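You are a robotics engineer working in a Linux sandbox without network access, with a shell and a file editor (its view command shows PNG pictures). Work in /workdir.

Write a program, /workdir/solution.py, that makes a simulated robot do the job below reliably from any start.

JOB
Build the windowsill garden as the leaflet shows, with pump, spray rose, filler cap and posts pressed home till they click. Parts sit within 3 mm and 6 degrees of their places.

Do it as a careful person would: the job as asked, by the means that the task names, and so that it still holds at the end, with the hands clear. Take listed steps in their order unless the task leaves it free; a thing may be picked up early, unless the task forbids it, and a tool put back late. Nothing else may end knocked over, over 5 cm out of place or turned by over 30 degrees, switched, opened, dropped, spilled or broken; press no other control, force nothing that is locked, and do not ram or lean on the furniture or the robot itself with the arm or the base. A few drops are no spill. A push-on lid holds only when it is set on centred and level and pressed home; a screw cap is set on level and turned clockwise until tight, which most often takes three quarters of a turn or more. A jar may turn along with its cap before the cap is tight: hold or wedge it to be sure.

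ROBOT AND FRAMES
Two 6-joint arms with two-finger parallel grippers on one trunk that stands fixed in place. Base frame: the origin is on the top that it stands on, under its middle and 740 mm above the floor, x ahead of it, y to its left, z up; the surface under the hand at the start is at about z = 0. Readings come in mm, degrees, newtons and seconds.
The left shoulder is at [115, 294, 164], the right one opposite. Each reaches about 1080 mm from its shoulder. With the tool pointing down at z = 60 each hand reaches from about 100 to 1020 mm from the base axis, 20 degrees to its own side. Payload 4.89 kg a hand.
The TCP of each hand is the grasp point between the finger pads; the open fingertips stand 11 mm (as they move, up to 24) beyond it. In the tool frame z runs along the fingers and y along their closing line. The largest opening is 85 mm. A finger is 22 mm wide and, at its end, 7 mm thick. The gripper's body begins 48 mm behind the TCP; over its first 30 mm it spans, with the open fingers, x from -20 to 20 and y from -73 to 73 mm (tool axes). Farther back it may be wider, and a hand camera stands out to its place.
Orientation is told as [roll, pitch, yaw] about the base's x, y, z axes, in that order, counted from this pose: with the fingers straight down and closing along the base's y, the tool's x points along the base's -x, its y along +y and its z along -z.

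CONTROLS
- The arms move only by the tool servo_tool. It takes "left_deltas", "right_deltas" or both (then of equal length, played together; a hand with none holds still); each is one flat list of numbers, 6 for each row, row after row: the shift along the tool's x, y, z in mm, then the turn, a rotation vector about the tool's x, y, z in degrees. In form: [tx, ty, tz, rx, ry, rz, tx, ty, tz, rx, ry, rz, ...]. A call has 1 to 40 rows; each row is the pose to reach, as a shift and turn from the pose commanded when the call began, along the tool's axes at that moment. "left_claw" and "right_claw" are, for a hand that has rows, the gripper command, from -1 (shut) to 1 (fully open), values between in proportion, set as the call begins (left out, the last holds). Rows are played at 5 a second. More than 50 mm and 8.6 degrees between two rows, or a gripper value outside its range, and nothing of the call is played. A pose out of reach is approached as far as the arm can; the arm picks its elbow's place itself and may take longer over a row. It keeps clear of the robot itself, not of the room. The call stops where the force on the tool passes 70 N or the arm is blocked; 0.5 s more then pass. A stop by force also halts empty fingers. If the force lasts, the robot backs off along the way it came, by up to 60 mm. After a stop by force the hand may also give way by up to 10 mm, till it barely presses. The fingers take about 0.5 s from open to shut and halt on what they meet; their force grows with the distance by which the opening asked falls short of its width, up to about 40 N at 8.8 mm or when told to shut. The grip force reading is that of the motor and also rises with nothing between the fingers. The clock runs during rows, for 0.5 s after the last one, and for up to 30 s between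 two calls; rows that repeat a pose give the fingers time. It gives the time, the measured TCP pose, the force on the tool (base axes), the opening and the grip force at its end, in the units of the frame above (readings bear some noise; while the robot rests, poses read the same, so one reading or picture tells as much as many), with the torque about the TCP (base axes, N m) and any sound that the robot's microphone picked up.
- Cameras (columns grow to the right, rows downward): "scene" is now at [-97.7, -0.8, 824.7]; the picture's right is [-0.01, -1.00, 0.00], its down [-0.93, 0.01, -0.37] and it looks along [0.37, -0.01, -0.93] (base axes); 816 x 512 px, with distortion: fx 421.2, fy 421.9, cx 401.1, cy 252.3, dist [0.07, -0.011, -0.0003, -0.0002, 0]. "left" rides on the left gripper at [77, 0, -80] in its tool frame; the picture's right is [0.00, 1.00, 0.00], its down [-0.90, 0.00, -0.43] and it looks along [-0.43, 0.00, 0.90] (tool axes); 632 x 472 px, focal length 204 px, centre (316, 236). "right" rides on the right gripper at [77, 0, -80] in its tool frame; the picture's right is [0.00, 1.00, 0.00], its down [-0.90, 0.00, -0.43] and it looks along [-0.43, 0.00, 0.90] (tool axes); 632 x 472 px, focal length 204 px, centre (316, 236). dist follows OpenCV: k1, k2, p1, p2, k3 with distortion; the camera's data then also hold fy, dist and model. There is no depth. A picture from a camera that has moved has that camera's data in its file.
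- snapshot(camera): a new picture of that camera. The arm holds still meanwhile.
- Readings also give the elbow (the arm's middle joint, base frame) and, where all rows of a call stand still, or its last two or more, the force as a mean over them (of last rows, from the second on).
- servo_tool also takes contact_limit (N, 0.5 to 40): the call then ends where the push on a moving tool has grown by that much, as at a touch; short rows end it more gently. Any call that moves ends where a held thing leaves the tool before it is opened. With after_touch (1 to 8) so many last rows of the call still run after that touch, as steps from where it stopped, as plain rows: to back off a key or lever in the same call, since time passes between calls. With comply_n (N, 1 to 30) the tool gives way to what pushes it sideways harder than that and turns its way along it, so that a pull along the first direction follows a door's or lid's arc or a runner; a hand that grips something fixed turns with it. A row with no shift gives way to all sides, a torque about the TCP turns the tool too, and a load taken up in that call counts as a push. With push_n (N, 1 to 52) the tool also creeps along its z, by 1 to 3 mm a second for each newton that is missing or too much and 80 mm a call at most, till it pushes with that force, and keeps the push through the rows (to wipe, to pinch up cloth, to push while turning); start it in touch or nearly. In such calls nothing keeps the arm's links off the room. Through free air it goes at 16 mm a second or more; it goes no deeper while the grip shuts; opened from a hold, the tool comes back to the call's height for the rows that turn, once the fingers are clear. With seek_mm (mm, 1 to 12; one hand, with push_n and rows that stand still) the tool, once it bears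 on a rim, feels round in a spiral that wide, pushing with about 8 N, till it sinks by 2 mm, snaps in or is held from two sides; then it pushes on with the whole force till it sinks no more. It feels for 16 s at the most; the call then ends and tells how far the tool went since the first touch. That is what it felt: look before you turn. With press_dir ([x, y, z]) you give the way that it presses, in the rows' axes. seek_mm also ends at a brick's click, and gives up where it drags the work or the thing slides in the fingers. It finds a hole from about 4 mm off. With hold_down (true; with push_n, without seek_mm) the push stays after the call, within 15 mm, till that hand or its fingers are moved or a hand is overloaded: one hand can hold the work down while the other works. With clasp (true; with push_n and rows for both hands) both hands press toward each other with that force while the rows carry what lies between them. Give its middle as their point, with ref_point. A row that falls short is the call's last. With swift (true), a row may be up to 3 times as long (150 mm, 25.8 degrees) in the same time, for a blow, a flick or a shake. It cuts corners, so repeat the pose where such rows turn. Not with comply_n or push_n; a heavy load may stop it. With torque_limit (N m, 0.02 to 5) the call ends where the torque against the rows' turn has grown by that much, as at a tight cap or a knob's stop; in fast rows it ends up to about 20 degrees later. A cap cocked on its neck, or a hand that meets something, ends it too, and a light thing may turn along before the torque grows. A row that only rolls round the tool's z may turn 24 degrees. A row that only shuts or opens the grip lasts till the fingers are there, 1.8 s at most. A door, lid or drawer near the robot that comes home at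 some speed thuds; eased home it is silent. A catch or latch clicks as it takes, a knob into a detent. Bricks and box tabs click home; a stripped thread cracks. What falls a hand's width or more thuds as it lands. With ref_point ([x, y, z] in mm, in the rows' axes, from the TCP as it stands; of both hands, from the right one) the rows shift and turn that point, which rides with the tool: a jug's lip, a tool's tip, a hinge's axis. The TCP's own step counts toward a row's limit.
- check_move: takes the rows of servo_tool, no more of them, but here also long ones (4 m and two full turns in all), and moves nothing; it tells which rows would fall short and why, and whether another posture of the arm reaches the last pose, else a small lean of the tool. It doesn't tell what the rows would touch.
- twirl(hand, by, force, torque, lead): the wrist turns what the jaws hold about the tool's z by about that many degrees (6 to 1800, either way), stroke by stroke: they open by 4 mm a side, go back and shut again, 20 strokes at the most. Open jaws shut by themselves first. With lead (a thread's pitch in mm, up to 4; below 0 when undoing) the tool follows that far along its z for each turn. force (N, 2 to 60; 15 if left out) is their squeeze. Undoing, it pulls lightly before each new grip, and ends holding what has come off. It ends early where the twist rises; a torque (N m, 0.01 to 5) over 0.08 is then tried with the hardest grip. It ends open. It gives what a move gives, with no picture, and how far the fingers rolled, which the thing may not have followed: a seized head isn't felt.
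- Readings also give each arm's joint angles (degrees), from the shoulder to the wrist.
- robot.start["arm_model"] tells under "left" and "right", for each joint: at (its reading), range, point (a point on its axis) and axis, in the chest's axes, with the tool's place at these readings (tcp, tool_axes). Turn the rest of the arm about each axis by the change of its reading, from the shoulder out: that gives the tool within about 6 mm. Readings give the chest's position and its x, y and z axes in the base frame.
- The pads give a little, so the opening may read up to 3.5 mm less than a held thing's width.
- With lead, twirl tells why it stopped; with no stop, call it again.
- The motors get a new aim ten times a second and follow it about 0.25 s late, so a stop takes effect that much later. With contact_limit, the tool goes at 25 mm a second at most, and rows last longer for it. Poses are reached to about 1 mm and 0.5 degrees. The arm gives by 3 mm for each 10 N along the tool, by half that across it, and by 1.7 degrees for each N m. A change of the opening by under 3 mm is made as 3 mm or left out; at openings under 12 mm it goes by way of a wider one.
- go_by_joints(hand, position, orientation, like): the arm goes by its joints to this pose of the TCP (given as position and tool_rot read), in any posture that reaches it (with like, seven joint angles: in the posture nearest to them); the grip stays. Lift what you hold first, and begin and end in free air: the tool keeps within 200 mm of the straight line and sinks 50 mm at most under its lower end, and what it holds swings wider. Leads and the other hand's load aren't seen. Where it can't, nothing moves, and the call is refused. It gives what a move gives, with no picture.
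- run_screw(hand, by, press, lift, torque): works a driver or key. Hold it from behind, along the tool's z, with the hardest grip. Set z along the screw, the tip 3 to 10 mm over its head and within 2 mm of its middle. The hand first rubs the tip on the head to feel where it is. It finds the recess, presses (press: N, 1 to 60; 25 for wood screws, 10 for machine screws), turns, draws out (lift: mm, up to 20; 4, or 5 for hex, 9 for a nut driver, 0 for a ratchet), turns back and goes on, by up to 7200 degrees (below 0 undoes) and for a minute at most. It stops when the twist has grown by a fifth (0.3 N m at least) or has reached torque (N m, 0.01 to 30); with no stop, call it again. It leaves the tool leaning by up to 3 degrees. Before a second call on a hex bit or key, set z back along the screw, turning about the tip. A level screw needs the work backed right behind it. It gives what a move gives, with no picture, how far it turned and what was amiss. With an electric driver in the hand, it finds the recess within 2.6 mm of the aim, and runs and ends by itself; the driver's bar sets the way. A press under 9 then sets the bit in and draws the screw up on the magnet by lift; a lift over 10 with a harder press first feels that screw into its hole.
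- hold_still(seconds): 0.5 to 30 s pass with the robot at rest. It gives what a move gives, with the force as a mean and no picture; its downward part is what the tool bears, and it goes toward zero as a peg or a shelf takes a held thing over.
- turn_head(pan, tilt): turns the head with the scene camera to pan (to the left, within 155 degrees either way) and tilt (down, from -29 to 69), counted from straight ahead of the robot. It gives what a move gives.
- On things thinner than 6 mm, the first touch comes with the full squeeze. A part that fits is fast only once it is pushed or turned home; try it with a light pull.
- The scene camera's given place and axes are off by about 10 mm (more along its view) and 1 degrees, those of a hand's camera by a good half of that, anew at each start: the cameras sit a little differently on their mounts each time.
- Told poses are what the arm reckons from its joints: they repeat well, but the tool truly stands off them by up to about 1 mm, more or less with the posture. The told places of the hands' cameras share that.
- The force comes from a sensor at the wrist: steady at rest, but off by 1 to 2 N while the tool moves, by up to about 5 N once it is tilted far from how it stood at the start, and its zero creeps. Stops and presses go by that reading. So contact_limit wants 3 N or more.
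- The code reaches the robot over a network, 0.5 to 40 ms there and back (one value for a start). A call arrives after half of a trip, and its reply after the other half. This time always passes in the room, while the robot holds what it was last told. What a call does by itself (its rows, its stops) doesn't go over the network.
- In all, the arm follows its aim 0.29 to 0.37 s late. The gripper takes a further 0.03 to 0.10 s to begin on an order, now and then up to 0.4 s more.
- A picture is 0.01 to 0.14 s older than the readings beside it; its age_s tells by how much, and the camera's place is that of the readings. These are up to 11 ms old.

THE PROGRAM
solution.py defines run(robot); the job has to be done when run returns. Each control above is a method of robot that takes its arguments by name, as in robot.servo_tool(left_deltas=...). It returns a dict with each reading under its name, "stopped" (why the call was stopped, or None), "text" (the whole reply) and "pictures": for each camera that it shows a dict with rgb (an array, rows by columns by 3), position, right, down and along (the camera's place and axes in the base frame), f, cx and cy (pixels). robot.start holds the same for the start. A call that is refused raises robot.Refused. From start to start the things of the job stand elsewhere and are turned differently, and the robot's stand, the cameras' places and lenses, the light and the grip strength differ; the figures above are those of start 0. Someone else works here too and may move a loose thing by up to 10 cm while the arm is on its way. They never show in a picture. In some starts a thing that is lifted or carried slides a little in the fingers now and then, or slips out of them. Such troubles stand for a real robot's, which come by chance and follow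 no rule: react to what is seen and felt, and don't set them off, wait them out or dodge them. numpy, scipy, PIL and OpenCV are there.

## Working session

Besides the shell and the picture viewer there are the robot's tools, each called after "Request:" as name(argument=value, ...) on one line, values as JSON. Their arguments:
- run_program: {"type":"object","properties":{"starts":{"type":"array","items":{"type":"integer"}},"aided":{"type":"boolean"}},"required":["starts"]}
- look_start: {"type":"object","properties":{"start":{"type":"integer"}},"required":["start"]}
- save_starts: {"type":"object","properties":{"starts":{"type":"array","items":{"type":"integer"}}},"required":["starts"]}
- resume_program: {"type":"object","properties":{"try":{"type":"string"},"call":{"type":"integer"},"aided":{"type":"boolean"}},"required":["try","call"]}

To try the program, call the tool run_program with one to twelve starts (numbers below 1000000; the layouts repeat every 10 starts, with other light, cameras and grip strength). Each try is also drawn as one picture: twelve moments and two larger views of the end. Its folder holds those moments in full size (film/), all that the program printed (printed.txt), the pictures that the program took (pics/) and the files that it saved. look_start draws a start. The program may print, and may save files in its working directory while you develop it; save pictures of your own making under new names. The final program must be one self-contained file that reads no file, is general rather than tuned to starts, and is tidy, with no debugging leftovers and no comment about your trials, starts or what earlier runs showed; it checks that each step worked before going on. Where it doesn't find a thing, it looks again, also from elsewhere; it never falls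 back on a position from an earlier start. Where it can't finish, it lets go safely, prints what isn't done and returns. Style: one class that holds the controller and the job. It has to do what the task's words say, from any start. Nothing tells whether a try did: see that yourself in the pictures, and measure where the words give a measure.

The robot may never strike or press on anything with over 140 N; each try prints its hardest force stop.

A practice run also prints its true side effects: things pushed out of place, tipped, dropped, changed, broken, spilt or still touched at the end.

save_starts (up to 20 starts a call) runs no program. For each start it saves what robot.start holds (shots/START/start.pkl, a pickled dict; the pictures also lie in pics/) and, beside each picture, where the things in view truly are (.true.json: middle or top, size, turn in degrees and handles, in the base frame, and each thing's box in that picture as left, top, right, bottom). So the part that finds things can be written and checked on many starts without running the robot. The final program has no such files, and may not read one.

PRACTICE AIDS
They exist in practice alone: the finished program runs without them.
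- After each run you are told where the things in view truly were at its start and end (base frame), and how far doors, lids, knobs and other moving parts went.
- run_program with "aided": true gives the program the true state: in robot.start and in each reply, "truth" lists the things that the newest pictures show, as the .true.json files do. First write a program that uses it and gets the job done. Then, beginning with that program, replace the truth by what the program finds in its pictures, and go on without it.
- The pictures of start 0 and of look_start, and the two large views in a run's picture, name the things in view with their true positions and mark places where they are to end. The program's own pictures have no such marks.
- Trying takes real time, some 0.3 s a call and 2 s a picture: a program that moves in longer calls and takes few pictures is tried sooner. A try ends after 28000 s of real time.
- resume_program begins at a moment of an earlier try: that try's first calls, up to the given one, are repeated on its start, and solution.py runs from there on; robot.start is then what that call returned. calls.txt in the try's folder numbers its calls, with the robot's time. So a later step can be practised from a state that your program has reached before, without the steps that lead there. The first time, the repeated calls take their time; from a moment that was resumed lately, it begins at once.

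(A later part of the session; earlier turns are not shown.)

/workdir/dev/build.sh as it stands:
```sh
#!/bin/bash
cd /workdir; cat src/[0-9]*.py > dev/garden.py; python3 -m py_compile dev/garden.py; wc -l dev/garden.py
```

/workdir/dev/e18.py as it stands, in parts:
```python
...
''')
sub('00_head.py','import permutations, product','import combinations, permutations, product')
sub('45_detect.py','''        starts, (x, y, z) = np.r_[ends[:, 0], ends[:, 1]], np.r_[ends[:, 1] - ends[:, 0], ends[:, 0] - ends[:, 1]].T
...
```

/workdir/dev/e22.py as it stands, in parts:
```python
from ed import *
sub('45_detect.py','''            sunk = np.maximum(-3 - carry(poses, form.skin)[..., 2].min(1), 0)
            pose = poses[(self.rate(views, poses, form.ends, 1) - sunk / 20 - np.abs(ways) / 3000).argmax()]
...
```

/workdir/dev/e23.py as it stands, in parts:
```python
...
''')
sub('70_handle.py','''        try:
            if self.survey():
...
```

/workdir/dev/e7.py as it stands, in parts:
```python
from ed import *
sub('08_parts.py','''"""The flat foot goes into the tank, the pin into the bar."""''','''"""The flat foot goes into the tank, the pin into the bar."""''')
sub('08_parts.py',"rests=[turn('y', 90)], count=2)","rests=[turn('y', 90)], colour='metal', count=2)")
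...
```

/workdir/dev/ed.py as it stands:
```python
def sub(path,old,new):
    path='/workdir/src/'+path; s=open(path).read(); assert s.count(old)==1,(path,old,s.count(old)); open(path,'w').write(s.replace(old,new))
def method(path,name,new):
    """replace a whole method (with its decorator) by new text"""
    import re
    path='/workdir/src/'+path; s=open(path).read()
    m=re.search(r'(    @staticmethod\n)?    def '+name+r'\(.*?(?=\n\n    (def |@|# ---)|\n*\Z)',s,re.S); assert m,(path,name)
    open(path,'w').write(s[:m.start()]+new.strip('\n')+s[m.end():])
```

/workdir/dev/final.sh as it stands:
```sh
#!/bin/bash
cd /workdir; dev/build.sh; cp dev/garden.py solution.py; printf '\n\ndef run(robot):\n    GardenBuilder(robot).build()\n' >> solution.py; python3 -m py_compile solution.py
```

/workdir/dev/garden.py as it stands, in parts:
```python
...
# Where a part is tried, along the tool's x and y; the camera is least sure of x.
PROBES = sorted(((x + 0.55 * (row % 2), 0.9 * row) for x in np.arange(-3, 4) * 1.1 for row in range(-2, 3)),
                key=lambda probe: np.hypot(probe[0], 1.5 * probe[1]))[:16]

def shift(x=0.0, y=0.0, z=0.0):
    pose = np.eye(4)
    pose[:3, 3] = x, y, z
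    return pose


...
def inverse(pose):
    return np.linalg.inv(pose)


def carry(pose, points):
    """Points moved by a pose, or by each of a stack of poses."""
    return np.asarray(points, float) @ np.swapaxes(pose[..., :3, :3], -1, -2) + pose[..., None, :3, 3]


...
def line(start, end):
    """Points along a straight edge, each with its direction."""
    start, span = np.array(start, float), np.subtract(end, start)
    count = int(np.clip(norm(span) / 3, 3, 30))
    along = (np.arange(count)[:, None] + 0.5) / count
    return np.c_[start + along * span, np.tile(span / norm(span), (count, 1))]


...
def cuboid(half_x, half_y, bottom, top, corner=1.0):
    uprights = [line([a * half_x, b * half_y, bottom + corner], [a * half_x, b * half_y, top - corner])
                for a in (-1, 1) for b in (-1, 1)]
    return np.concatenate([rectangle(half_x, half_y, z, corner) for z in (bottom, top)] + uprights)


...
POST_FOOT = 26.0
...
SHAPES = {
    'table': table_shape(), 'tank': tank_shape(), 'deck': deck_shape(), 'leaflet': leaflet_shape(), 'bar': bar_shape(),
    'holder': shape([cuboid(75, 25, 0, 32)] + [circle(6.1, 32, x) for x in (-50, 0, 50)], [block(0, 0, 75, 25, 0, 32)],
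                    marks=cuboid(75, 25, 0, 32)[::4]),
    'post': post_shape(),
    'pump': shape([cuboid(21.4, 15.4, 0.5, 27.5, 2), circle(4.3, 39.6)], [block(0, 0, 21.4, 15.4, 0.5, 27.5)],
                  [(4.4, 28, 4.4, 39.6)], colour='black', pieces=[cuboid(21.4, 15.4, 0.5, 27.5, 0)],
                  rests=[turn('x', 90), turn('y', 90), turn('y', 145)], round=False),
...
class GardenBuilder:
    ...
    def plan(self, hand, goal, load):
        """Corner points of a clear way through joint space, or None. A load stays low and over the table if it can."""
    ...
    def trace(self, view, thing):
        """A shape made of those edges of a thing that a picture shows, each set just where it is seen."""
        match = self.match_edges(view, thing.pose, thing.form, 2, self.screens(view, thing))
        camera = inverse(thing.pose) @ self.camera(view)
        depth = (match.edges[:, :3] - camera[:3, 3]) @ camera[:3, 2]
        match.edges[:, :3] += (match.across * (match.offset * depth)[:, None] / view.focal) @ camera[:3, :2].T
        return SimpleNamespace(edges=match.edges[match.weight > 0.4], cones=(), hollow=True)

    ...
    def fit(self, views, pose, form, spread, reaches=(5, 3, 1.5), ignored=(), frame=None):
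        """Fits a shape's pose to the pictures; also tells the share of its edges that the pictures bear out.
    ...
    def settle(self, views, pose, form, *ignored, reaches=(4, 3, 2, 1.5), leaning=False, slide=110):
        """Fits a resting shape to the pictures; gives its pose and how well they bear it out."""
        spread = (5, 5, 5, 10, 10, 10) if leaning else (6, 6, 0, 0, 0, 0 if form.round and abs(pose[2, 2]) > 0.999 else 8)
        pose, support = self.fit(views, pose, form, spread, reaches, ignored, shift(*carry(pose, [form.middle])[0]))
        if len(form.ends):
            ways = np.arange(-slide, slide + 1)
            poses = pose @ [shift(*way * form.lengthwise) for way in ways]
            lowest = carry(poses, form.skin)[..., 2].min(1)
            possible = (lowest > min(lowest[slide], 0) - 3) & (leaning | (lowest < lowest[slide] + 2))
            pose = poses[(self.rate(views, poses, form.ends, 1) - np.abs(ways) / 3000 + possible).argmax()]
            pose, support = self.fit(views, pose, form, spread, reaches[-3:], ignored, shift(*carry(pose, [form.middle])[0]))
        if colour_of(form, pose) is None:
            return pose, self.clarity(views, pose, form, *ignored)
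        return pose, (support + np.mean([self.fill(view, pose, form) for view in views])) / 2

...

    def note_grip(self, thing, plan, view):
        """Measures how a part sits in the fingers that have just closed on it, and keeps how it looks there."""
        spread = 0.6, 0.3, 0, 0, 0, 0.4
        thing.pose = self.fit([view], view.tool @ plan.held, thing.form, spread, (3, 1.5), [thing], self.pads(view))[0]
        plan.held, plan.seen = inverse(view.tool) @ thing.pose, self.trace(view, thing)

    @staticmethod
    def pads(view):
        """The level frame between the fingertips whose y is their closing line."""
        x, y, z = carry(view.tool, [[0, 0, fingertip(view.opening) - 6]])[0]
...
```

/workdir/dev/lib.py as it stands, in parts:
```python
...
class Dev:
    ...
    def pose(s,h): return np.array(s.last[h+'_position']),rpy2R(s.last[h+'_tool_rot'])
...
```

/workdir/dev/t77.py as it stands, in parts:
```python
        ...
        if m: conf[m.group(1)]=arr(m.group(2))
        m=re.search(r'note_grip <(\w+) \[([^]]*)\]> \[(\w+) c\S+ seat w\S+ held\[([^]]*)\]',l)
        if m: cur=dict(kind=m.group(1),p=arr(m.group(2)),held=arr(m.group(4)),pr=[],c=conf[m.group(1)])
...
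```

```bash
cd /workdir/dev && export OMP_NUM_THREADS=1 && cat > /tmp/e1.py <<'EOF'
from ed import *
sub('08_parts.py',"pieces=[cuboid(21.4, 15.4, 0.5, 27.5, 0)]","pieces=[cuboid(21.4, 15.4, 0, 27.5, 0)]")
sub('45_detect.py','''            ways = np.arange(-slide, slide + 1)
            poses = pose @ [shift(*way * form.lengthwise) for way in ways]
            lowest = carry(poses, form.skin)[..., 2].min(1)
            possible = (lowest > min(lowest[slide], 0) - 3) & (leaning | (lowest < lowest[slide] + 2))
''','''            # An upright post stands either on top of something or with its whole foot in a hole.
            upright = not leaning and pose[2, :3] @ form.lengthwise > 0.999
            ways = np.array([0, -POST_FOOT]) if upright else np.arange(-slide, slide + 1)
            poses = pose @ [shift(*way * form.lengthwise) for way in ways]
            lowest, resting = (carry(some, form.skin)[..., 2].min(-1) for some in (poses, pose))
            possible = (lowest > min(resting, 0) - 1 - 2 * leaning) & (leaning | (lowest < resting + 2))
''')
method('70_handle.py','note_grip','''
    def note_grip(self, thing, plan, view):
        """Measures how a part sits in the fingers that have just closed on it, and keeps how it looks there."""
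        pads, gripped = self.pads(view), view.tool @ plan.held
        # The fingers centre a part only along their closing line.
        left = pads[:3, :3] @ ((thing.pose - gripped)[:3, 3] @ pads[:3, :3] * [1, 0, 1])
        thing.pose = self.fit([view], shift(*left) @ gripped, thing.form, (0.6, 0.3, 0, 0, 0, 0.4), (3, 1.5), [thing], pads)[0]
        plan.held, plan.seen = inverse(view.tool) @ thing.pose, self.trace(view, thing)
''')
EOF
PYTHONPATH=. python3 /tmp/e1.py; ./build.sh; python3 -c "
import garden as g, numpy as np
print(g.SHAPES['pump'].skin[:,2].min(), [s[2,3].round(2) for s in g.SHAPES['pump'].stances])
for k,f in g.SHAPES.items(): print(k, f.skin[:,2].min().round(2), end='; ')
print(); print(np.round(g.PROBES,2).tolist())
"; cat t77.py; for k in pump rose cap dome post basket pod dipstick; do python3 t77.py $k | tail -12 | cut -c1-200; done
```

```text
2036 dev/garden.py
0.0 [np.float64(0.0), np.float64(15.4), np.float64(21.4), np.float64(34.87)]
table 0.0; tank 9.0; deck 6.0; leaflet 0.0; bar 0.0; holder 0.0; post 0.0; pump 0.0; rose 0.0; cap 0.0; dipstick 0.0; basket 0.0; pod 0.0; dome 0.0; 
[[0.0, 0.0], [-1.1, 0.0], [1.1, 0.0], [-0.55, -0.9], [-0.55, 0.9], [0.55, -0.9], [0.55, 0.9], [-1.65, -0.9], [-1.65, 0.9], [1.65, -0.9], [1.65, 0.9], [-2.2, 0.0], [2.2, 0.0], [0.0, -1.8], [0.0, 1.8], [-1.1, -1.8]]
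"""per insertion: believed z at grip, held x, and tool-frame contact places relative to the first aim"""
from meas import *
import re
def arr(s): return np.array(s.split(),float)
for p in sorted(glob.glob('/workdir/runs/02[3578]_*')):
    L=open(p+'/log.txt').read().split('\n'); cur=None; conf={}
    for l in L:
        m=re.search(r' confirm <(\w+) \[([^]]*)\]',l)
        if m: conf[m.group(1)]=arr(m.group(2))
        m=re.search(r'note_grip <(\w+) \[([^]]*)\]> \[(\w+) c\S+ seat w\S+ held\[([^]]*)\]',l)
        if m: cur=dict(kind=m.group(1),p=arr(m.group(2)),held=arr(m.group(4)),pr=[],c=conf[m.group(1)])
        m=re.search(r"contact_limit': 4} err \[([^]]*)\]",l)
        if m: err=arr(m.group(1))
        m=re.search(r' lower \w+ \[([^]]*)\] \S+ -> (\S+)',l)
        if m and cur: T=twist(arr(m.group(1))); cur.setdefault('T',T); cur['pr'].append(((T[:3,3]+err-cur['T'][:3,3])@cur['T'][:3,:2],float(m.group(2))))
        if (' press ' in l or ' insert ' in l or 'recover' in l) and cur:
            if cur['kind'] in sys.argv[1:] and cur['pr']: print(p[-3:],cur['kind'],'z',cur['c'][2],cur['p'][2],'hx',cur['held'][0],cur['held'][1],*[f"({a[0]:.1f},{a[1]:.1f}){h:.1f}" for a,h in cur['pr'][:11]])
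            cur=None
t92 pump z 0.0 -0.2 hx 0.8 -0.1 (0.0,0.2)1.1
t93 pump z -0.5 0.1 hx 0.5 -0.2 (-0.3,0.2)1.5
t94 pump z -0.5 -0.3 hx 0.6 0.4 (0.1,-0.2)3.8 (-1.6,0.1)4.2 (0.9,0.3)5.8 (-0.4,-0.9)3.8 (-1.2,1.1)3.7 (-0.1,-0.8)3.7 (0.7,0.6)5.7 (-1.5,-1.1)5.7 (-1.3,0.4)5.8 (1.4,-1.3)5.7 (1.4,1.0)5.9
t94 pump z 0.0 0.7 hx 0.1 0.3 (0.1,-0.3)3.9 (-2.0,0.2)1.2
t95 pump z -0.5 -0.3 hx 0.1 -0.1 (0.6,0.3)1.4
101 pump z -0.5 -0.4 hx 0.6 -0.3 (0.7,-0.2)5.4 (-1.0,0.4)0.7
104 pump z -0.5 -1.0 hx 0.9 0.3 (0.2,-0.4)5.3 (-0.4,0.2)5.4 (1.2,-0.4)5.2 (0.1,-0.7)5.4 (-0.9,1.3)3.2 (0.9,-1.0)5.4 (0.7,0.4)5.2 (-1.4,-1.2)3.2 (-1.7,0.7)3.3 (1.2,-0.5)4.9 (1.7,0.4)5.2
104 pump z -0.5 -0.2 hx 0.4 0.1 (-0.3,0.5)1.4
106 pump z -0.5 -0.4 hx 0.5 -0.1 (-0.4,0.2)1.0
107 pump z -0.5 -0.9 hx 1.2 0.1 (-0.1,-0.2)4.9 (-1.2,-0.1)4.7 (1.3,-0.3)4.5 (-0.5,-1.0)2.6 (-1.1,0.7)2.7 (0.4,-1.0)4.6 (0.5,1.0)4.8 (-1.4,-1.5)2.5 (-2.1,0.5)4.8 (1.4,-1.1)4.5 (0.6,1.1)4.3
107 pump z -0.5 -0.2 hx -0.3 0.3 (-0.2,-0.2)0.6
109 pump z -0.5 -0.3 hx 0.3 -0.3 (-0.0,0.4)4.4 (-1.0,0.1)1.5
t59 rose z 0.0 -0.3 hx -0.3 -0.0 (-0.5,-0.0)0.0
t90 rose z 0.0 0.2 hx -0.2 -0.1 (0.0,-0.6)10.8 (-1.1,0.4)11.8 (0.9,-0.4)2.3
t91 rose z 0.0 0.3 hx -0.2 -0.0 (-0.1,0.0)8.3 (-1.2,-0.1)11.1 (0.6,-0.5)9.1 (-0.9,-0.6)10.8 (-0.1,0.4)11.1 (0.5,-0.8)2.0
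t92 rose z 0.0 -0.3 hx 0.4 0.1 (-0.4,0.3)0.8
t93 rose z 0.0 -0.2 hx 0.4 -0.1 (-0.4,-0.0)1.6
t94 rose z 0.0 -0.9 hx 0.6 0.2 (-1.1,0.1)6.6
t95 rose z 0.0 -0.3 hx 0.9 0.2 (-0.3,0.1)1.6
101 rose z 0.0 0.0 hx 0.2 -0.1 (-0.5,0.4)8.0
104 rose z 0.0 0.2 hx -0.5 -0.1 (-0.2,0.2)2.0
106 rose z 0.0 0.2 hx -0.3 0.0 (0.2,0.2)1.8
107 rose z 0.0 0.3 hx -0.4 0.3 (-0.7,0.4)10.1 (-1.3,0.1)1.4
109 rose z 0.0 -0.8 hx 0.6 -0.0 (-0.6,0.1)9.1 (-0.7,-0.0)2.1
t77 cap z 0.0 -0.7 hx -0.2 0.2 (-0.7,0.4)0.1
t90 cap z 0.0 0.2 hx -0.0 0.3 (-0.1,-0.5)7.2 (-0.8,0.2)7.3 (0.7,-0.1)7.4 (-0.5,-0.4)7.4 (-0.0,0.5)7.0 (0.2,-0.6)7.1 (0.6,0.7)1.0
t91 cap z 0.0 -0.3 hx 0.4 0.0 (-0.0,0.1)-0.6
t92 cap z 0.0 -0.2 hx -0.4 -0.2 (-0.3,0.3)-0.2
t93 cap z 0.0 -0.4 hx 0.5 -0.4 (-0.4,0.4)0.3
t94 cap z 0.0 -0.3 hx 1.0 0.2 (0.1,-0.1)-3.9
t95 cap z 0.0 0.1 hx -0.2 0.1 (-0.3,-0.1)0.6
101 cap z 0.0 0.1 hx -0.3 -0.1 (-0.6,0.2)0.0
104 cap z 0.0 -0.3 hx 0.1 -0.2 (-0.8,-0.4)-0.0
106 cap z 0.0 -0.3 hx -0.1 -0.1 (-0.1,0.5)0.6
107 cap z 0.0 0.6 hx -0.0 0.2 (0.1,-0.1)0.9
109 cap z 0.0 -0.4 hx 0.1 -0.4 (-0.6,-0.4)0.5
106 dome z 0.0 -0.0 hx 0.5 -0.0 (0.2,0.1)1.2
106 dome z 0.0 -0.1 hx -0.1 -0.6 (0.3,-0.1)2.0
106 dome z 0.0 -0.0 hx -0.3 -0.2 (-0.3,0.4)-0.1
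106 dome z 0.0 -0.4 hx -7.0 -0.2 (-0.3,0.1)-0.8
107 dome z 0.0 0.2 hx -0.2 0.3 (-0.1,0.7)-1.0
107 dome z 0.0 -0.5 hx 0.5 0.3 (0.2,0.1)-0.7
107 dome z 0.0 -0.2 hx 0.2 0.3 (-0.0,0.1)-1.5
107 dome z 0.0 0.2 hx -0.1 0.5 (-0.2,0.8)0.4
109 dome z 0.0 -0.3 hx 0.1 -0.1 (-0.1,0.3)1.1
109 dome z 0.0 -0.3 hx 0.6 -0.4 (-0.2,-0.7)0.3
109 dome z 0.0 0.6 hx -0.5 0.2 (0.6,-0.5)0.1
109 dome z 0.0 0.2 hx -9.1 -0.5 (-1.3,0.6)1.4
t95 post z 6.0 5.6 hx -0.8 -0.2 (-0.7,0.1)0.2
t95 post z 9.0 8.4 hx 0.0 -0.3 (0.7,-0.2)2.7
101 post z 7.0 6.7 hx -0.4 0.0 (-0.1,-0.1)1.6
101 post z 8.0 7.7 hx -0.5 -0.1 (0.4,0.1)1.8
104 post z 4.0 3.4 hx 0.4 -0.0 (-0.6,0.3)-0.9
104 post z 3.0 2.9 hx 0.5 -0.2 (0.0,0.2)-1.2
106 post z 5.0 5.1 hx -0.2 -0.3 (-0.1,-0.4)21.1 (-1.2,-0.5)-0.1
106 post z -2.0 -1.7 hx -0.7 -0.1 (0.4,-0.2)-4.2 (-1.1,0.2)-3.3
107 post z 8.0 7.3 hx 1.0 0.2 (0.2,-0.1)2.2
107 post z 9.0 9.2 hx -0.2 0.5 (-0.4,-0.4)3.9
109 post z 6.0 5.2 hx -0.5 0.1 (-0.6,0.4)0.3
109 post z 8.0 8.2 hx -0.1 -0.2 (-0.5,-0.4)2.3
106 basket z 0.0 0.3 hx -0.3 -0.1 (0.5,0.2)-0.2
106 basket z 0.0 -0.2 hx 0.0 -0.3 (0.5,-0.1)0.1
106 basket z 0.0 0.4 hx -0.4 0.1 (0.1,-0.1)1.2
106 basket z 0.0 0.8 hx 0.1 -0.1 (0.0,-0.2)1.2
107 basket z 0.0 -0.2 hx -0.2 0.3 (0.1,-0.1)-0.2
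107 basket z 0.0 0.0 hx -0.0 0.2 (0.2,0.1)-0.3
107 basket z 0.0 0.1 hx -0.3 0.3 (-0.3,-0.3)-0.2
107 basket z 0.0 0.8 hx -0.2 0.2 (-1.0,0.6)0.8
109 basket z 0.0 -0.2 hx 0.2 0.2 (0.4,0.1)0.1
109 basket z 0.0 -0.1 hx 0.4 -0.3 (-0.4,-0.7)0.8
109 basket z 0.0 0.0 hx -0.2 -0.4 (-0.4,0.3)0.9
109 basket z 0.0 -0.7 hx 0.4 -0.1 (0.2,-0.4)0.1
106 pod z 0.0 -0.4 hx 0.3 -0.3 (-0.3,0.3)0.4
106 pod z 0.0 0.6 hx -0.3 -0.2 (0.1,-0.3)1.7
106 pod z 0.0 0.7 hx -0.4 -0.2 (-0.3,0.1)1.1
106 pod z 0.0 -0.0 hx -0.2 -0.3 (0.2,0.2)0.2
107 pod z 0.0 -0.2 hx 0.1 -0.2 (-0.0,0.6)-0.7
107 pod z 0.0 0.6 hx -0.6 0.1 (0.3,-0.4)0.7
107 pod z 0.0 0.3 hx 0.1 0.1 (0.1,0.6)-1.2
107 pod z 0.0 0.2 hx -0.3 -0.2 (-0.1,-0.4)-0.9
109 pod z 0.0 0.5 hx 0.2 -0.1 (-0.0,0.4)1.3
109 pod z 0.0 0.2 hx 0.0 -0.1 (0.4,-0.6)0.6
109 pod z 0.0 -0.3 hx -0.5 -0.1 (-0.5,0.1)-1.0
109 pod z 0.0 0.1 hx 0.2 -0.1 (-0.4,0.2)0.9
t59 dipstick z 0.0 0.6 hx 0.6 0.1 (-0.4,-0.0)0.4
t90 dipstick z 0.0 -0.3 hx 0.1 -0.1 (-0.4,-0.4)-0.4
t91 dipstick z 0.0 0.2 hx -1.0 -0.0 (0.2,0.2)0.4
t92 dipstick z 0.0 0.1 hx 0.6 -0.4 (0.1,0.4)0.3
t93 dipstick z 0.0 0.4 hx -0.0 0.2 (-0.0,-0.5)0.4
t94 dipstick z 0.0 0.1 hx 0.7 -0.2 (-0.0,-0.1)0.1
t95 dipstick z 0.0 0.2 hx -0.5 0.3 (0.4,0.1)50.5 (-1.6,-0.2)54.8 (1.0,0.3)-0.2
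101 dipstick z 0.0 0.2 hx 0.4 0.2 (-0.6,-0.0)-0.1
104 dipstick z 0.0 0.2 hx -0.8 0.3 (0.1,0.2)0.5
106 dipstick z 0.0 0.6 hx -0.7 -0.1 (-0.2,0.1)1.2
107 dipstick z 0.0 0.2 hx 0.2 -0.1 (-0.4,0.3)-0.2
109 dipstick z 0.0 -0.1 hx 0.2 -0.6 (0.1,-0.8)0.3
```

```bash
cd /workdir/dev && export OMP_NUM_THREADS=1 && cat > /tmp/e2.py <<'EOF'
from ed import *
sub('00_head.py','''PROBES = sorted(((x + 0.55 * (row % 2), 0.9 * row) for x in np.arange(-3, 4) * 1.1 for row in range(-2, 3)),
                key=lambda probe: np.hypot(probe[0], 1.5 * probe[1]))[:16]''','''PROBES = sorted(((x + 0.5 * (row % 2), 0.75 * row) for x in range(-3, 4) for row in range(-2, 3)),
                key=lambda probe: np.hypot(probe[0], 1.6 * probe[1]))[:15]''')
EOF
PYTHONPATH=. python3 /tmp/e2.py; ./build.sh; python3 -c "
import garden as g, numpy as np
print(np.round(g.PROBES,2).tolist())"; rm -rf /tmp/src_v29; cp -r ../src /tmp/src_v29; cat harness.py; cp /tmp/solution_stub.py ../solution.py; free -m; df -h /workdir | tail -1
```

```text
2036 dev/garden.py
[[0.0, 0.0], [-1.0, 0.0], [1.0, 0.0], [-0.5, -0.75], [-0.5, 0.75], [0.5, -0.75], [0.5, 0.75], [-1.5, -0.75], [-1.5, 0.75], [1.5, -0.75], [1.5, 0.75], [-2.0, 0.0], [2.0, 0.0], [0.0, -1.5], [0.0, 1.5]]
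import sys, os; sys.path.insert(0,'/workdir/dev')
os.environ.setdefault('OMP_NUM_THREADS','1'); os.environ.setdefault('OPENBLAS_NUM_THREADS','1')
import pickle, time, resource
from garden import *
import garden as G
cv2.setNumThreads(1)
class Counter:
    """counts robot calls and remembers the newest truth"""
    def __init__(s,robot): s._r=robot; s.n=0; s.truth=None; s.start=robot.start; s.Refused=robot.Refused; s.f=open('replies.txt','w')
    def __getattr__(s,name):
        f=getattr(s._r,name)
        def call(**k):
            s.n+=1; r=f(**k); s.truth=r.get('truth',s.truth)
            if name not in('snapshot',): print('#',s.n,name,{a:(b if not a.endswith('deltas') else (len(b)//6,b[-6:])) for a,b in k.items()},'\n',r.get('text'),file=s.f,flush=True)
            return r
        return call
class Rec(GardenBuilder):
    def __init__(s,robot):
        super().__init__(Counter(robot)); s.nviews=0; s.t0=time.time(); s.tag=''; s.logf=open('log.txt','w'); s.vf=open('views.seq','wb')
    def log(s,*a):
        print(f"[{s.robot.n} t{s.state['time']:.0f}]",*[np.round(x,2) if isinstance(x,(float,np.floating,np.ndarray)) else x for x in a],file=s.logf,flush=True)
    def snap(s,hand):
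        v=super().snap(hand); v.truth=s.robot.truth; v.tag=s.tag; v.time=s.state['time']; v.index=s.nviews; v.call=s.robot.n; s.nviews+=1
        d=dict(vars(v)); d['maps']={}; d['rgb']=None; d['things']=[(t.kind,t.pose.copy()) for t in s.things]; d['mount']=dict(s.mount); pickle.dump(d,s.vf); s.vf.flush(); return v
    def dump(s,name='state.pkl'):
        pickle.dump(dict(mount=s.mount,tone=s.table_tone,things=[{k:v for k,v in vars(t).items() if k!='form'} for t in s.things],call=s.robot.n,state={k:v for k,v in s.state.items() if k!='pictures'}),open(name,'wb'))
    def restore(s,path):
        d=pickle.load(open(path,'rb')); restore(s,d)
    def usage(s):
        u=resource.getrusage(resource.RUSAGE_SELF); return f"sim {s.state['time']:.0f}s real {time.time()-s.t0:.0f}s cpu {u.ru_utime:.0f}s mem {u.ru_maxrss//1024}MB calls {s.robot.n} pics {s.nviews}"
def restore(s,d):
    s.mount=d['mount']; s.table_tone=d['tone']; s.things=[SimpleNamespace(form=SHAPES[t['kind']],**{'fallen':False,**t}) for t in d['things']]
    s.tank=s.all_of('tank')[0]; s.table=s.all_of('table')[0]
def short(x):
    if isinstance(x,SimpleNamespace):
        if hasattr(x,'kind'): return f"<{x.kind} {x.pose[:3,3].round(1)}>"
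        if hasattr(x,'rgb'): return f"v{getattr(x,'index','?')}"
        if hasattr(x,'held'): return f"[{x.hand} c{x.cost:.1f} {'seat' if x.seated else 'relay'} w{x.width} held{untwist(inverse(DOWNWARD)@x.held).round(1)} end{x.end[:3,3].round(0)}]"
        return 'ns'
    if isinstance(x,np.ndarray): return str(untwist(x).round(2)) if x.shape==(4,4) else (str(x.round(1)) if x.size<=6 else f'arr{x.shape}')
    if isinstance(x,(float,np.floating)): return f'{x:.2f}'
    if isinstance(x,(list,tuple)): return '('+' '.join(short(y) for y in x[:6])+')'
    return str(x)
def traced(name):
    f=getattr(GardenBuilder,name)
    def w(s,*a,**k):
        d=s.depth=getattr(s,'depth',0)+1; old=s.tag; s.tag=name
        r='RAISED'
        try: r=f(s,*a,**k)
        finally: s.depth=d-1; s.tag=old; s.log('  '*d+name,*[short(x) for x in a],'->',short(r))
        return r
    setattr(Rec,name,w)
np.set_printoptions(suppress=True,linewidth=200)
for n in ('install take confirm note_grip register carry_to set_down insert hunt find_small look_at lose find_large find_workplace press push_on lid_on_top leaning in_seats verify recover seek seek_garden put_back lower preview catches find_seat drag').split():
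    if hasattr(GardenBuilder,n): traced(n)
_fit=GardenBuilder.fit
def fit(s,views,pose,form,*a,**k):
    r=_fit(s,views,pose,form,*a,**k)
    if hasattr(form,'middle') and s.tag in('note_grip','register','insert','confirm','verify','find_seat','preview','seek_garden'):
        kind=[n for n in SHAPES if SHAPES[n] is form]; ax=a[3] if len(a)>3 else np.eye(4)
        d=ax[:3,:3].T@(carry(r[0],[form.middle])[0]-carry(pose,[form.middle])[0]); rot=ax[:3,:3].T@untwist(r[0]@inverse(pose))[3:]
        s.log('  '*(s.depth+1)+'fit',*kind,short(views),'moved',d,rot,'sup',r[1])
    return r
Rec.fit=fit
def check_grip(s,thing,plan,view):
    before=view.tool@plan.held; GardenBuilder.check_grip(s,thing,plan,view); f=thing.form
    dm=s.pads(view)[:3,:3].T@(carry(thing.pose,[f.middle])-carry(before,[f.middle]))[0]
    sup=[s.support([s.match_edges(view,p,plan.seen,1.5,s.screens(view,thing))]) for p in(before,thing.pose)]
    s.log('  '*(s.depth+1)+'check_grip',short(view),np.array(sup))
    if norm(dm)>0.01: s.log('NOTE slid',dm.round(1),round(norm(untwist(thing.pose@inverse(before))[3:]),1))
Rec.check_grip=check_grip
_play=GardenBuilder.play
def play(s,hand,poses,opening=None,**o):
    r=_play(s,hand,poses,opening,**o); e=s.tool(hand)[:3,3]-poses[-1][:3,3]
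    if r or o or opening is not None or norm(e)>1.5: s.log('  '*(getattr(s,'depth',0)+1)+'play',hand[0],len(poses),opening,o,'err',e,'F',s.load(hand),'gap',s.opening(hand),s.state[hand+'_gripper_force'],(r or '')[29:75] or r or '',s.state.get('heard') or '')
    return r
Rec.play=play
_attempt=GardenBuilder.attempt
def attempt(s,thing,plan,host):
    s.tries=getattr(s,'tries',0)+1
    if s.tries>s.most: raise RuntimeError('too many attempts')
    return _attempt(s,thing,plan,host)
Rec.attempt=attempt; Rec.most=7
_add=GardenBuilder.add
def add(s,kind,pose,fallen=False):
    if s.tank is not None and s.tank.seat is not None and (fallen or kind in('deck','bar','post')):
        m=carry(pose,[SHAPES[kind].middle])[0]; T=[t for v in s.views for t in getattr(v,'truth',None) or [] if kind in t['name'] and norm(t['centre']-m)<45]
        s.log('NOTE found',kind,m.round(),f'tilt{tilt_of(pose):.0f}',*[f"true{t['centre']}t{t['tilt']}" for t in T[-1:]])
    return _add(s,kind,pose,fallen)
Rec.add=add
class Clumsy(Rec):
    """fault injection: lets each step's part go once on its way"""
    most=9; kinds=SMALL_PARTS+('post',); chance=1.0; drags=0.0; early=0.45
    def install(s,kind,*a):
        s.rng=getattr(s,'rng',None) or np.random.default_rng(int(time.time()*1000)%100000)
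        s.armed=kind in s.kinds and s.rng.random()<s.chance; s.soon=s.rng.random()<s.early; s.dragme=s.rng.random()<s.drags; return Rec.install(s,kind,*a)
    def options(s,kind,seat,setbacks):
        F=[t for t in s.all_of(kind) if t.fallen and t.seat is None]
        if F and s.dragme: s.dragme=False; s.things=[t for t in s.things if t is F[0]]+[t for t in s.things if t is not F[0]]; return []
        O=Rec.options(s,kind,seat,setbacks); return [o for o in O if o[1].fallen] or O
    def play(s,hand,poses,opening=None,**o):
        if s.carried and s.armed and (s.tag=='carry_to' or s.tag=='take' and s.soon and len(poses)>5):
            s.armed=False; k=s.rng.integers(0,len(poses)-1); w=s.opening(hand)
            if k: Rec.play(s,hand,poses[:k])
            Rec.play(s,hand,poses[k:k+3],min(w+8,85)); s.log('NOTE let fall at',carry(inverse(s.tank.pose),[s.tool(hand)[:3,3]])[0].round())
            raise InterruptedError('test')
        return Rec.play(s,hand,poses,opening,**o)
def job(robot,*a,**k):
    import traceback
    try: job_(robot,*a,**k)
    except Exception as e:
        traceback.print_exc(file=open('crash.txt','w')); print('CRASH',repr(e)[:150])
def job_(robot,first=0,last=99,resume=None,cls=Rec,only=None):
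    g=cls(robot); fails=0
    if resume: g.restore(resume)
    else:
        ok=g.survey(); print('survey',ok,g.usage(),[k for k in SHAPES if g.missing(k)])
    for k,step in list(enumerate(STEPS))[first:last]:
        if only and k not in only: continue
        g.dump(f'state{k}.pkl'); g.log('STEP',k,*step); g.tries=0
        try: ok=g.install(*step)
        except RuntimeError: ok=False
        if not ok:
            print('FAILED step',k,step); g.log('NOTE FAILED')
            if cls is Rec or step[0] in('pump','deck') or fails>1: break
            fails+=1; SHAPES[step[0]].count=len(g.all_of(step[0])); g.ghosts=[]
        for t in g.robot.truth or []:
            c=carry(inverse(g.tank.pose),[t['centre']])[0]
            if t['name'].split()[-1]==step[0] and norm(c[:2]-step[2][:2])<25: g.log('TRUTH',t['name'],c,t['foot_top_z'],'tilt',t['tilt'],'yaw',wrap(t['yaw']-heading(g.tank.pose)))
    for h in HANDS: g.park(h)
    g.dump(); print(g.usage())
               total        used        free      shared  buff/cache   available
Mem:            3984         390        3432          13         401        3594
Swap:              0           0           0
/dev/vda        252G  5.1G   77G   7% /
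```

Request:
run_program(starts=[110,112,113,115,118], aided=true)

```text
start 110: the program ran to its end; ended at 845 s after 346 calls; force stops 0; side effects: none; picture: runs/029_start110/film.png
truly, at the start (base frame, mm): planting deck middle [363.0, -183.0, 16.0], turned -127.0 degrees; slotted basket middle [300.0, 443.0, 23.0], turned -37.0 degrees; cress pod middle [511.0, 323.0, 32.0], turned 44.0 degrees; growing dome middle [233.0, 376.0, 22.0], turned 19.0 degrees; slotted basket middle [568.0, 579.0, 23.0], turned 11.0 degrees; cress pod middle [404.0, 333.0, 32.0], turned -10.0 degrees; growing dome middle [79.0, 174.0, 22.0], turned 120.0 degrees; slotted basket middle [589.0, 418.0, 23.0], turned 68.0 degrees; cress pod middle [178.0, 261.0, 32.0], turned 117.0 degrees; growing dome middle [72.0, 59.0, 22.0], turned -138.0 degrees; slotted basket middle [619.0, 327.0, 23.0], turned -3.0 degrees; cress pod middle [508.0, 205.0, 32.0], turned -52.0 degrees; growing dome middle [183.0, -126.0, 22.0], turned 21.0 degrees; dipstick middle [300.0, 268.0, 35.0], turned 13.0 degrees; lamp bar middle [-76.0, -142.0, 8.0], turned -48.0 degrees; small pump middle [484.0, 41.0, 16.0], turned -137.0 degrees
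truly, at the end (base frame, mm): planting deck middle [363.0, -183.0, 16.0], turned -127.0 degrees; slotted basket middle [300.0, 443.0, 23.0], turned -37.0 degrees; cress pod middle [511.0, 323.0, 32.0], turned 44.0 degrees; growing dome middle [233.0, 376.0, 22.0], turned 19.0 degrees; slotted basket middle [568.0, 579.0, 23.0], turned 11.0 degrees; cress pod middle [404.0, 333.0, 32.0], turned -10.0 degrees; growing dome middle [79.0, 174.0, 22.0], turned 120.0 degrees; slotted basket middle [589.0, 418.0, 23.0], turned 68.0 degrees; cress pod middle [178.0, 261.0, 32.0], turned 117.0 degrees; growing dome middle [72.0, 59.0, 22.0], turned -138.0 degrees; slotted basket middle [619.0, 327.0, 23.0], turned -3.0 degrees; cress pod middle [508.0, 205.0, 32.0], turned -52.0 degrees; growing dome middle [183.0, -126.0, 22.0], turned 21.0 degrees; dipstick middle [300.0, 268.0, 35.0], turned 13.0 degrees; lamp bar middle [-76.0, -142.0, 8.0], turned -48.0 degrees; small pump middle [324.0, 609.0, 20.0], turned 0.0 degrees
survey True sim 193s real 408s cpu 114s mem 362MB calls 77 pics 23 []
FAILED step 0 ('pump', 'tank', (0, 0, 6))
sim 845s real 1481s cpu 357s mem 362MB calls 346 pics 76

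start 112: the program ran to its end; ended at 1533 s after 842 calls; force stops 0; side effects: none; picture: runs/029_start112/film.png
truly, at the start (base frame, mm): planting deck middle [435.0, -94.0, 16.0], turned -139.0 degrees; slotted basket middle [265.0, 351.0, 23.0], turned 19.0 degrees; cress pod middle [470.0, 204.0, 32.0], turned -8.0 degrees; growing dome middle [108.0, 206.0, 22.0], turned 66.0 degrees; slotted basket middle [195.0, 271.0, 23.0], turned -10.0 degrees; cress pod middle [530.0, 255.0, 32.0], turned -16.0 degrees; growing dome middle [-121.0, -148.0, 22.0], turned 133.0 degrees; slotted basket middle [365.0, 282.0, 23.0], turned -35.0 degrees; cress pod middle [557.0, 179.0, 32.0], turned -124.0 degrees; growing dome middle [225.0, 161.0, 22.0], turned -66.0 degrees; slotted basket middle [469.0, 366.0, 23.0], turned 145.0 degrees; cress pod middle [562.0, 331.0, 32.0], turned 41.0 degrees; growing dome middle [193.0, -201.0, 22.0], turned 150.0 degrees; dipstick middle [141.0, 125.0, 35.0], turned 142.0 degrees; lamp bar middle [-7.0, -181.0, 8.0], turned -51.0 degrees; spray rose middle [519.0, 544.0, 13.0], turned 177.0 degrees
truly, at the end (base frame, mm): planting deck middle [302.0, 58.0, 77.0], turned 38.0 degrees; slotted basket middle [399.0, 92.0, 62.0], turned -108.0 degrees; cress pod middle [246.0, -29.0, 74.0], turned -1.0 degrees; growing dome middle [399.0, 93.0, 95.0], turned 90.0 degrees; slotted basket middle [359.0, 145.0, 62.0], turned -46.0 degrees; cress pod middle [205.0, 23.0, 74.0], turned -53.0 degrees; growing dome middle [359.0, 146.0, 95.0], turned -174.0 degrees; slotted basket middle [205.0, 23.0, 62.0], turned -27.0 degrees; cress pod middle [398.0, 92.0, 74.0], turned -131.0 degrees; growing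 dome middle [246.0, -30.0, 95.0], turned -73.0 degrees; slotted basket middle [246.0, -29.0, 62.0], turned 79.0 degrees; cress pod middle [359.0, 144.0, 74.0], turned 19.0 degrees; growing dome middle [205.0, 24.0, 95.0], turned -141.0 degrees; dipstick middle [329.0, 23.0, 53.0], turned 165.0 degrees; lamp bar middle [302.0, 57.0, 180.0], turned 38.0 degrees; filler cap middle [275.0, 92.0, 83.0], turned 121.0 degrees
survey True sim 222s real 465s cpu 120s mem 355MB calls 82 pics 23 []
sim 1533s real 2710s cpu 299s mem 358MB calls 842 pics 180

start 113: the program ran to its end; ended at 1478 s after 917 calls; force stops 0; side effects: none; picture: runs/029_start113/film.png
truly, at the start (base frame, mm): planting deck middle [540.0, -395.0, 16.0], turned 87.0 degrees; slotted basket middle [774.0, 102.0, 23.0], turned 49.0 degrees; cress pod middle [842.0, -139.0, 32.0], turned -28.0 degrees; growing dome middle [341.0, 90.0, 22.0], turned -111.0 degrees; slotted basket middle [1011.0, -19.0, 23.0], turned 178.0 degrees; cress pod middle [911.0, -131.0, 32.0], turned 60.0 degrees; growing dome middle [416.0, 5.0, 22.0], turned -100.0 degrees; slotted basket middle [756.0, -183.0, 23.0], turned -164.0 degrees; cress pod middle [1002.0, -132.0, 32.0], turned 124.0 degrees; growing dome middle [348.0, -334.0, 22.0], turned -149.0 degrees; slotted basket middle [903.0, 162.0, 23.0], turned 108.0 degrees; cress pod middle [760.0, -28.0, 32.0], turned -153.0 degrees; growing dome middle [7.0, -117.0, 22.0], turned 18.0 degrees; dipstick middle [403.0, -254.0, 35.0], turned 91.0 degrees; lamp bar middle [119.0, -171.0, 8.0], turned -96.0 degrees; small pump middle [524.0, 79.0, 16.0], turned 45.0 degrees
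truly, at the end (base frame, mm): planting deck middle [539.0, -141.0, 77.0], turned 179.0 degrees; slotted basket middle [638.0, -110.0, 62.0], turned 32.0 degrees; cress pod middle [636.0, -177.0, 74.0], turned -29.0 degrees; growing dome middle [638.0, -109.0, 95.0], turned -141.0 degrees; slotted basket middle [441.0, -173.0, 62.0], turned 163.0 degrees; cress pod middle [442.0, -105.0, 74.0], turned 88.0 degrees; growing dome middle [636.0, -177.0, 95.0], turned -101.0 degrees; slotted basket middle [636.0, -176.0, 62.0], turned -150.0 degrees; cress pod middle [442.0, -172.0, 74.0], turned 153.0 degrees; growing dome middle [442.0, -105.0, 95.0], turned -135.0 degrees; slotted basket middle [442.0, -105.0, 62.0], turned 77.0 degrees; cress pod middle [639.0, -110.0, 74.0], turned -168.0 degrees; growing dome middle [441.0, -174.0, 95.0], turned 2.0 degrees; dipstick middle [540.0, -97.0, 53.0], turned 29.0 degrees; lamp bar middle [539.0, -140.0, 180.0], turned -1.0 degrees; filler cap middle [538.0, -185.0, 83.0], turned 9.0 degrees
survey True sim 214s real 417s cpu 107s mem 368MB calls 84 pics 24 []
sim 1478s real 2646s cpu 163s mem 368MB calls 917 pics 189

start 115: the program ran to its end; ended at 1540 s after 906 calls; force stops 0; side effects: none; picture: runs/029_start115/film.png
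truly, at the start (base frame, mm): planting deck middle [487.0, -120.0, 16.0], turned -145.0 degrees; slotted basket middle [656.0, 327.0, 23.0], turned -109.0 degrees; cress pod middle [517.0, 240.0, 32.0], turned -3.0 degrees; growing dome middle [99.0, 121.0, 22.0], turned -7.0 degrees; slotted basket middle [499.0, 430.0, 23.0], turned -98.0 degrees; cress pod middle [749.0, 537.0, 32.0], turned 64.0 degrees; growing dome middle [255.0, 153.0, 22.0], turned -22.0 degrees; slotted basket middle [275.0, 345.0, 23.0], turned 65.0 degrees; cress pod middle [399.0, 520.0, 32.0], turned 144.0 degrees; growing dome middle [151.0, 28.0, 22.0], turned -72.0 degrees; slotted basket middle [450.0, 274.0, 23.0], turned 32.0 degrees; cress pod middle [631.0, 165.0, 32.0], turned 0.0 degrees; growing dome middle [328.0, -239.0, 22.0], turned -70.0 degrees; dipstick middle [196.0, -199.0, 35.0], turned -177.0 degrees; lamp bar middle [-55.0, -133.0, 8.0], turned -59.0 degrees; small pump middle [786.0, 340.0, 16.0], turned 71.0 degrees
truly, at the end (base frame, mm): planting deck middle [385.0, 61.0, 77.0], turned -141.0 degrees; slotted basket middle [483.0, 96.0, 62.0], turned -131.0 degrees; cress pod middle [440.0, 148.0, 74.0], turned -10.0 degrees; growing dome middle [330.0, -27.0, 95.0], turned 129.0 degrees; slotted basket middle [288.0, 25.0, 62.0], turned -149.0 degrees; cress pod middle [330.0, -28.0, 74.0], turned -1.0 degrees; growing dome middle [483.0, 96.0, 95.0], turned -13.0 degrees; slotted basket middle [330.0, -27.0, 62.0], turned 58.0 degrees; cress pod middle [288.0, 25.0, 74.0], turned 62.0 degrees; growing dome middle [289.0, 24.0, 95.0], turned -78.0 degrees; slotted basket middle [441.0, 148.0, 62.0], turned -28.0 degrees; cress pod middle [482.0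, 96.0, 74.0], turned 8.0 degrees; growing dome middle [441.0, 148.0, 95.0], turned -48.0 degrees; dipstick middle [357.0, 95.0, 53.0], turned 132.0 degrees; lamp bar middle [385.0, 61.0, 180.0], turned -141.0 degrees; filler cap middle [413.0, 26.0, 83.0], turned -87.0 degrees
survey True sim 237s real 450s cpu 114s mem 388MB calls 87 pics 26 []
sim 1540s real 2605s cpu 234s mem 388MB calls 906 pics 193

start 118: the program ran to its end; ended at 1614 s after 878 calls; force stops 0; side effects: none; picture: runs/029_start118/film.png
truly, at the start (base frame, mm): planting deck middle [335.0, -359.0, 16.0], turned 44.0 degrees; slotted basket middle [482.0, 30.0, 23.0], turned 104.0 degrees; cress pod middle [836.0, 87.0, 32.0], turned 58.0 degrees; growing dome middle [233.0, 164.0, 22.0], turned -88.0 degrees; slotted basket middle [711.0, 162.0, 23.0], turned -177.0 degrees; cress pod middle [749.0, -78.0, 32.0], turned 175.0 degrees; slotted basket middle [401.0, 151.0, 23.0], turned -120.0 degrees; cress pod middle [728.0, -4.0, 32.0], turned -31.0 degrees; growing dome middle [-201.0, -29.0, 22.0], turned 133.0 degrees; slotted basket middle [782.0, 214.0, 23.0], turned -1.0 degrees; cress pod middle [576.0, 43.0, 32.0], turned -171.0 degrees; growing dome middle [76.0, 76.0, 22.0], turned -95.0 degrees; dipstick middle [348.0, 65.0, 35.0], turned 2.0 degrees; lamp bar middle [-93.0, -121.0, 8.0], turned -84.0 degrees; small pump middle [685.0, -92.0, 16.0], turned -27.0 degrees; spray rose middle [668.0, 53.0, 13.0], turned -151.0 degrees
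truly, at the end (base frame, mm): planting deck middle [319.0, -100.0, 77.0], turned -174.0 degrees; slotted basket middle [225.0, -142.0, 62.0], turned 94.0 degrees; cress pod middle [225.0, -142.0, 74.0], turned 4.0 degrees; growing dome middle [414.0, -57.0, 95.0], turned -97.0 degrees; slotted basket middle [420.0, -124.0, 62.0], turned 159.0 degrees; cress pod middle [219.0, -76.0, 74.0], turned -150.0 degrees; growing dome middle [226.0, -142.0, 95.0], turned -168.0 degrees; slotted basket middle [218.0, -77.0, 62.0], turned -173.0 degrees; cress pod middle [421.0, -123.0, 74.0], turned -100.0 degrees; growing dome middle [219.0, -76.0, 95.0], turned 79.0 degrees; slotted basket middle [414.0, -57.0, 62.0], turned -71.0 degrees; cress pod middle [413.0, -56.0, 74.0], turned -166.0 degrees; growing dome middle [421.0, -124.0, 95.0], turned -59.0 degrees; dipstick middle [315.0, -56.0, 53.0], turned -23.0 degrees; lamp bar middle [319.0, -99.0, 180.0], turned -174.0 degrees; filler cap middle [323.0, -144.0, 83.0], turned -22.0 degrees
survey True sim 431s real 725s cpu 195s mem 434MB calls 115 pics 32 []
sim 1614s real 2651s cpu 255s mem 434MB calls 878 pics 183
```

```bash
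cd /workdir && dev/final.sh; cd runs; python3 ../dev/brief.py 029_start110 | cut -c1-220; grep -n "insert\|take \|set_down\|put_back\|recover\|NOTE\|seek\|lose\|note_grip" 029_start110/log.txt | cut -c1-220
```

```text
2036 dev/garden.py
== 029_start110
survey find_workplace=T find_large(holder)=<.......... <found bar [ -78. -143.   16.] tilt0 true[-76.0, -142.0, 8.0]t0> find_large(bar)=<..... hunt(rose)
[77 t193] 0 pump: lose(pump) take(L 26.6r)=False... <found pump [489.  36.  15.] tilt90 true[484.0, 41.0, 16.0]t90> hunt(pump) seek take(L 27.4r) -0.4 take(L 5.0s) carry_to=RAISED lose(pump) recover... <found pump [471. 
16:[62 t142] NOTE found bar [ -78. -143.   16.] tilt0 true[-76.0, -142.0, 8.0]t0
34:[85 t232]         lose <pump [498.1  25.6  15.4]> -> None
36:[87 t235]     take <pump [498.1  25.6  15.4]> [left c26.6 relay w44 held[ 14.7   0.  -23.6  46.7 -46.7 -80.9] end[385. 660.   0.]] -> False
47:[96 t272] NOTE found pump [489.  36.  15.] tilt90 true[484.0, 41.0, 16.0]t90
50:[96 t272]     seek pump -> None
60:[108 t307]       note_grip <pump [498.6  25.5  15.4]> [left c27.4 relay w44 held[ 14.5  -0.  -23.8  46.7 -46.7 -80.9] end[385. 660.   0.]] v30 -> None
61:[110 t311]     take <pump [498.6  25.5  15.4]> [left c27.4 relay w44 held[ 14.5  -0.  -23.8  46.7 -46.7 -80.9] end[385. 660.   0.]] -> True
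69:[121 t336]     set_down <pump [384.8 660.9   0. ]> [left c27.4 relay w44 held[ 14.5  -0.  -23.8  46.7 -46.7 -80.9] end[385. 660.   0.]] -> True
79:[133 t353]       note_grip <pump [383.7 661.4   0. ]> [left c5.0 seat w32 held[ -0.    0.2 -33.1   0.   -0.    0.1] end[322.  91.   6.]] v34 -> None
80:[135 t357]     take <pump [383.7 661.4   0. ]> [left c5.0 seat w32 held[ -0.    0.2 -33.1   0.   -0.    0.1] end[322.  91.   6.]] -> True
82:[136 t361]       lose <pump [468.5 373.4   0. ]> -> None
84:[138 t364]     recover left -> None
95:[148 t403] NOTE found pump [471. 418.  14.] tilt0 true[471.0, 418.0, 20.0]t0
98:[148 t403]     seek pump -> None
112:[160 t439]       note_grip <pump [470.5 417.8   0. ]> [left c4.6 seat w32 held[  0.4   0.2 -34.2   0.    0.   -0. ] end[322.  91.   6.]] v40 -> None
113:[162 t443]     take <pump [470.5 417.8   0. ]> [left c4.6 seat w32 held[  0.4   0.2 -34.2   0.    0.   -0. ] end[322.  91.   6.]] -> True
214:[259 t558]     insert <pump [322.8  91.   17.9]> [left c4.6 seat w32 held[  0.4   0.2 -34.2   0.    0.   -0. ] end[322.  92.   6.]] <tank [321.9  91.5  -0.5]> [  0.   0.   6.   0.   0. 180.] -> False
215:[260 t561]     put_back <pump [322.8  91.   17.9]> [left c4.6 seat w32 held[  0.4   0.2 -34.2   0.    0.   -0. ] end[322.  92.   6.]] -> RAISED
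216:[260 t561]       lose <pump [320.8  93.2   0. ]> -> None
218:[262 t564]     recover left -> None
240:[277 t645] NOTE found pump [329.  81.  26.] tilt81 true[335.0, 79.0, 27.0]t82
243:[277 t645]     seek pump -> None
253:[290 t695]       note_grip <pump [316.3  85.8  24.2]> [left c31.6 relay w44 held[-17.6   0.4 -18.   62.6  62.2  73.2] end[376. 671.  16.]] v65 -> None
254:[292 t698]     take <pump [316.3  85.8  24.2]> [left c31.6 relay w44 held[-17.6   0.4 -18.   62.6  62.2  73.2] end[376. 671.  16.]] -> True
261:[302 t718]     set_down <pump [375.7 671.4  16.3]> [left c31.6 relay w44 held[-17.6   0.4 -18.   62.6  62.2  73.2] end[376. 671.  16.]] -> True
268:[310 t739]         lose <pump [375.7 666.8  16.3]> -> None
270:[312 t742]     take <pump [375.7 666.8  16.3]> [left c21.0 relay w44 held[ 10.6   0.  -28.3  30.3 -30.3 -86.2] end[475.   1.   0.]] -> False
281:[321 t779] NOTE found pump [385. 659.  15.] tilt90 true[390.0, 654.0, 16.0]t90
284:[321 t779]     seek pump -> None
294:[333 t816]       note_grip <pump [375.3 671.6  15.4]> [left c21.7 relay w44 held[ 15.8  -0.1 -25.1  46.7 -46.8 -80.9] end[324. 608.   0.]] v74 -> None
295:[335 t819]     take <pump [375.3 671.6  15.4]> [left c21.7 relay w44 held[ 15.8  -0.1 -25.1  46.7 -46.8 -80.9] end[324. 608.   0.]] -> True
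302:[345 t841]     set_down <pump [323.7 608.6   0. ]> [left c21.7 relay w44 held[ 15.8  -0.1 -25.1  46.7 -46.8 -80.9] end[324. 608.   0.]] -> True
304:[345 t841] NOTE FAILED
```

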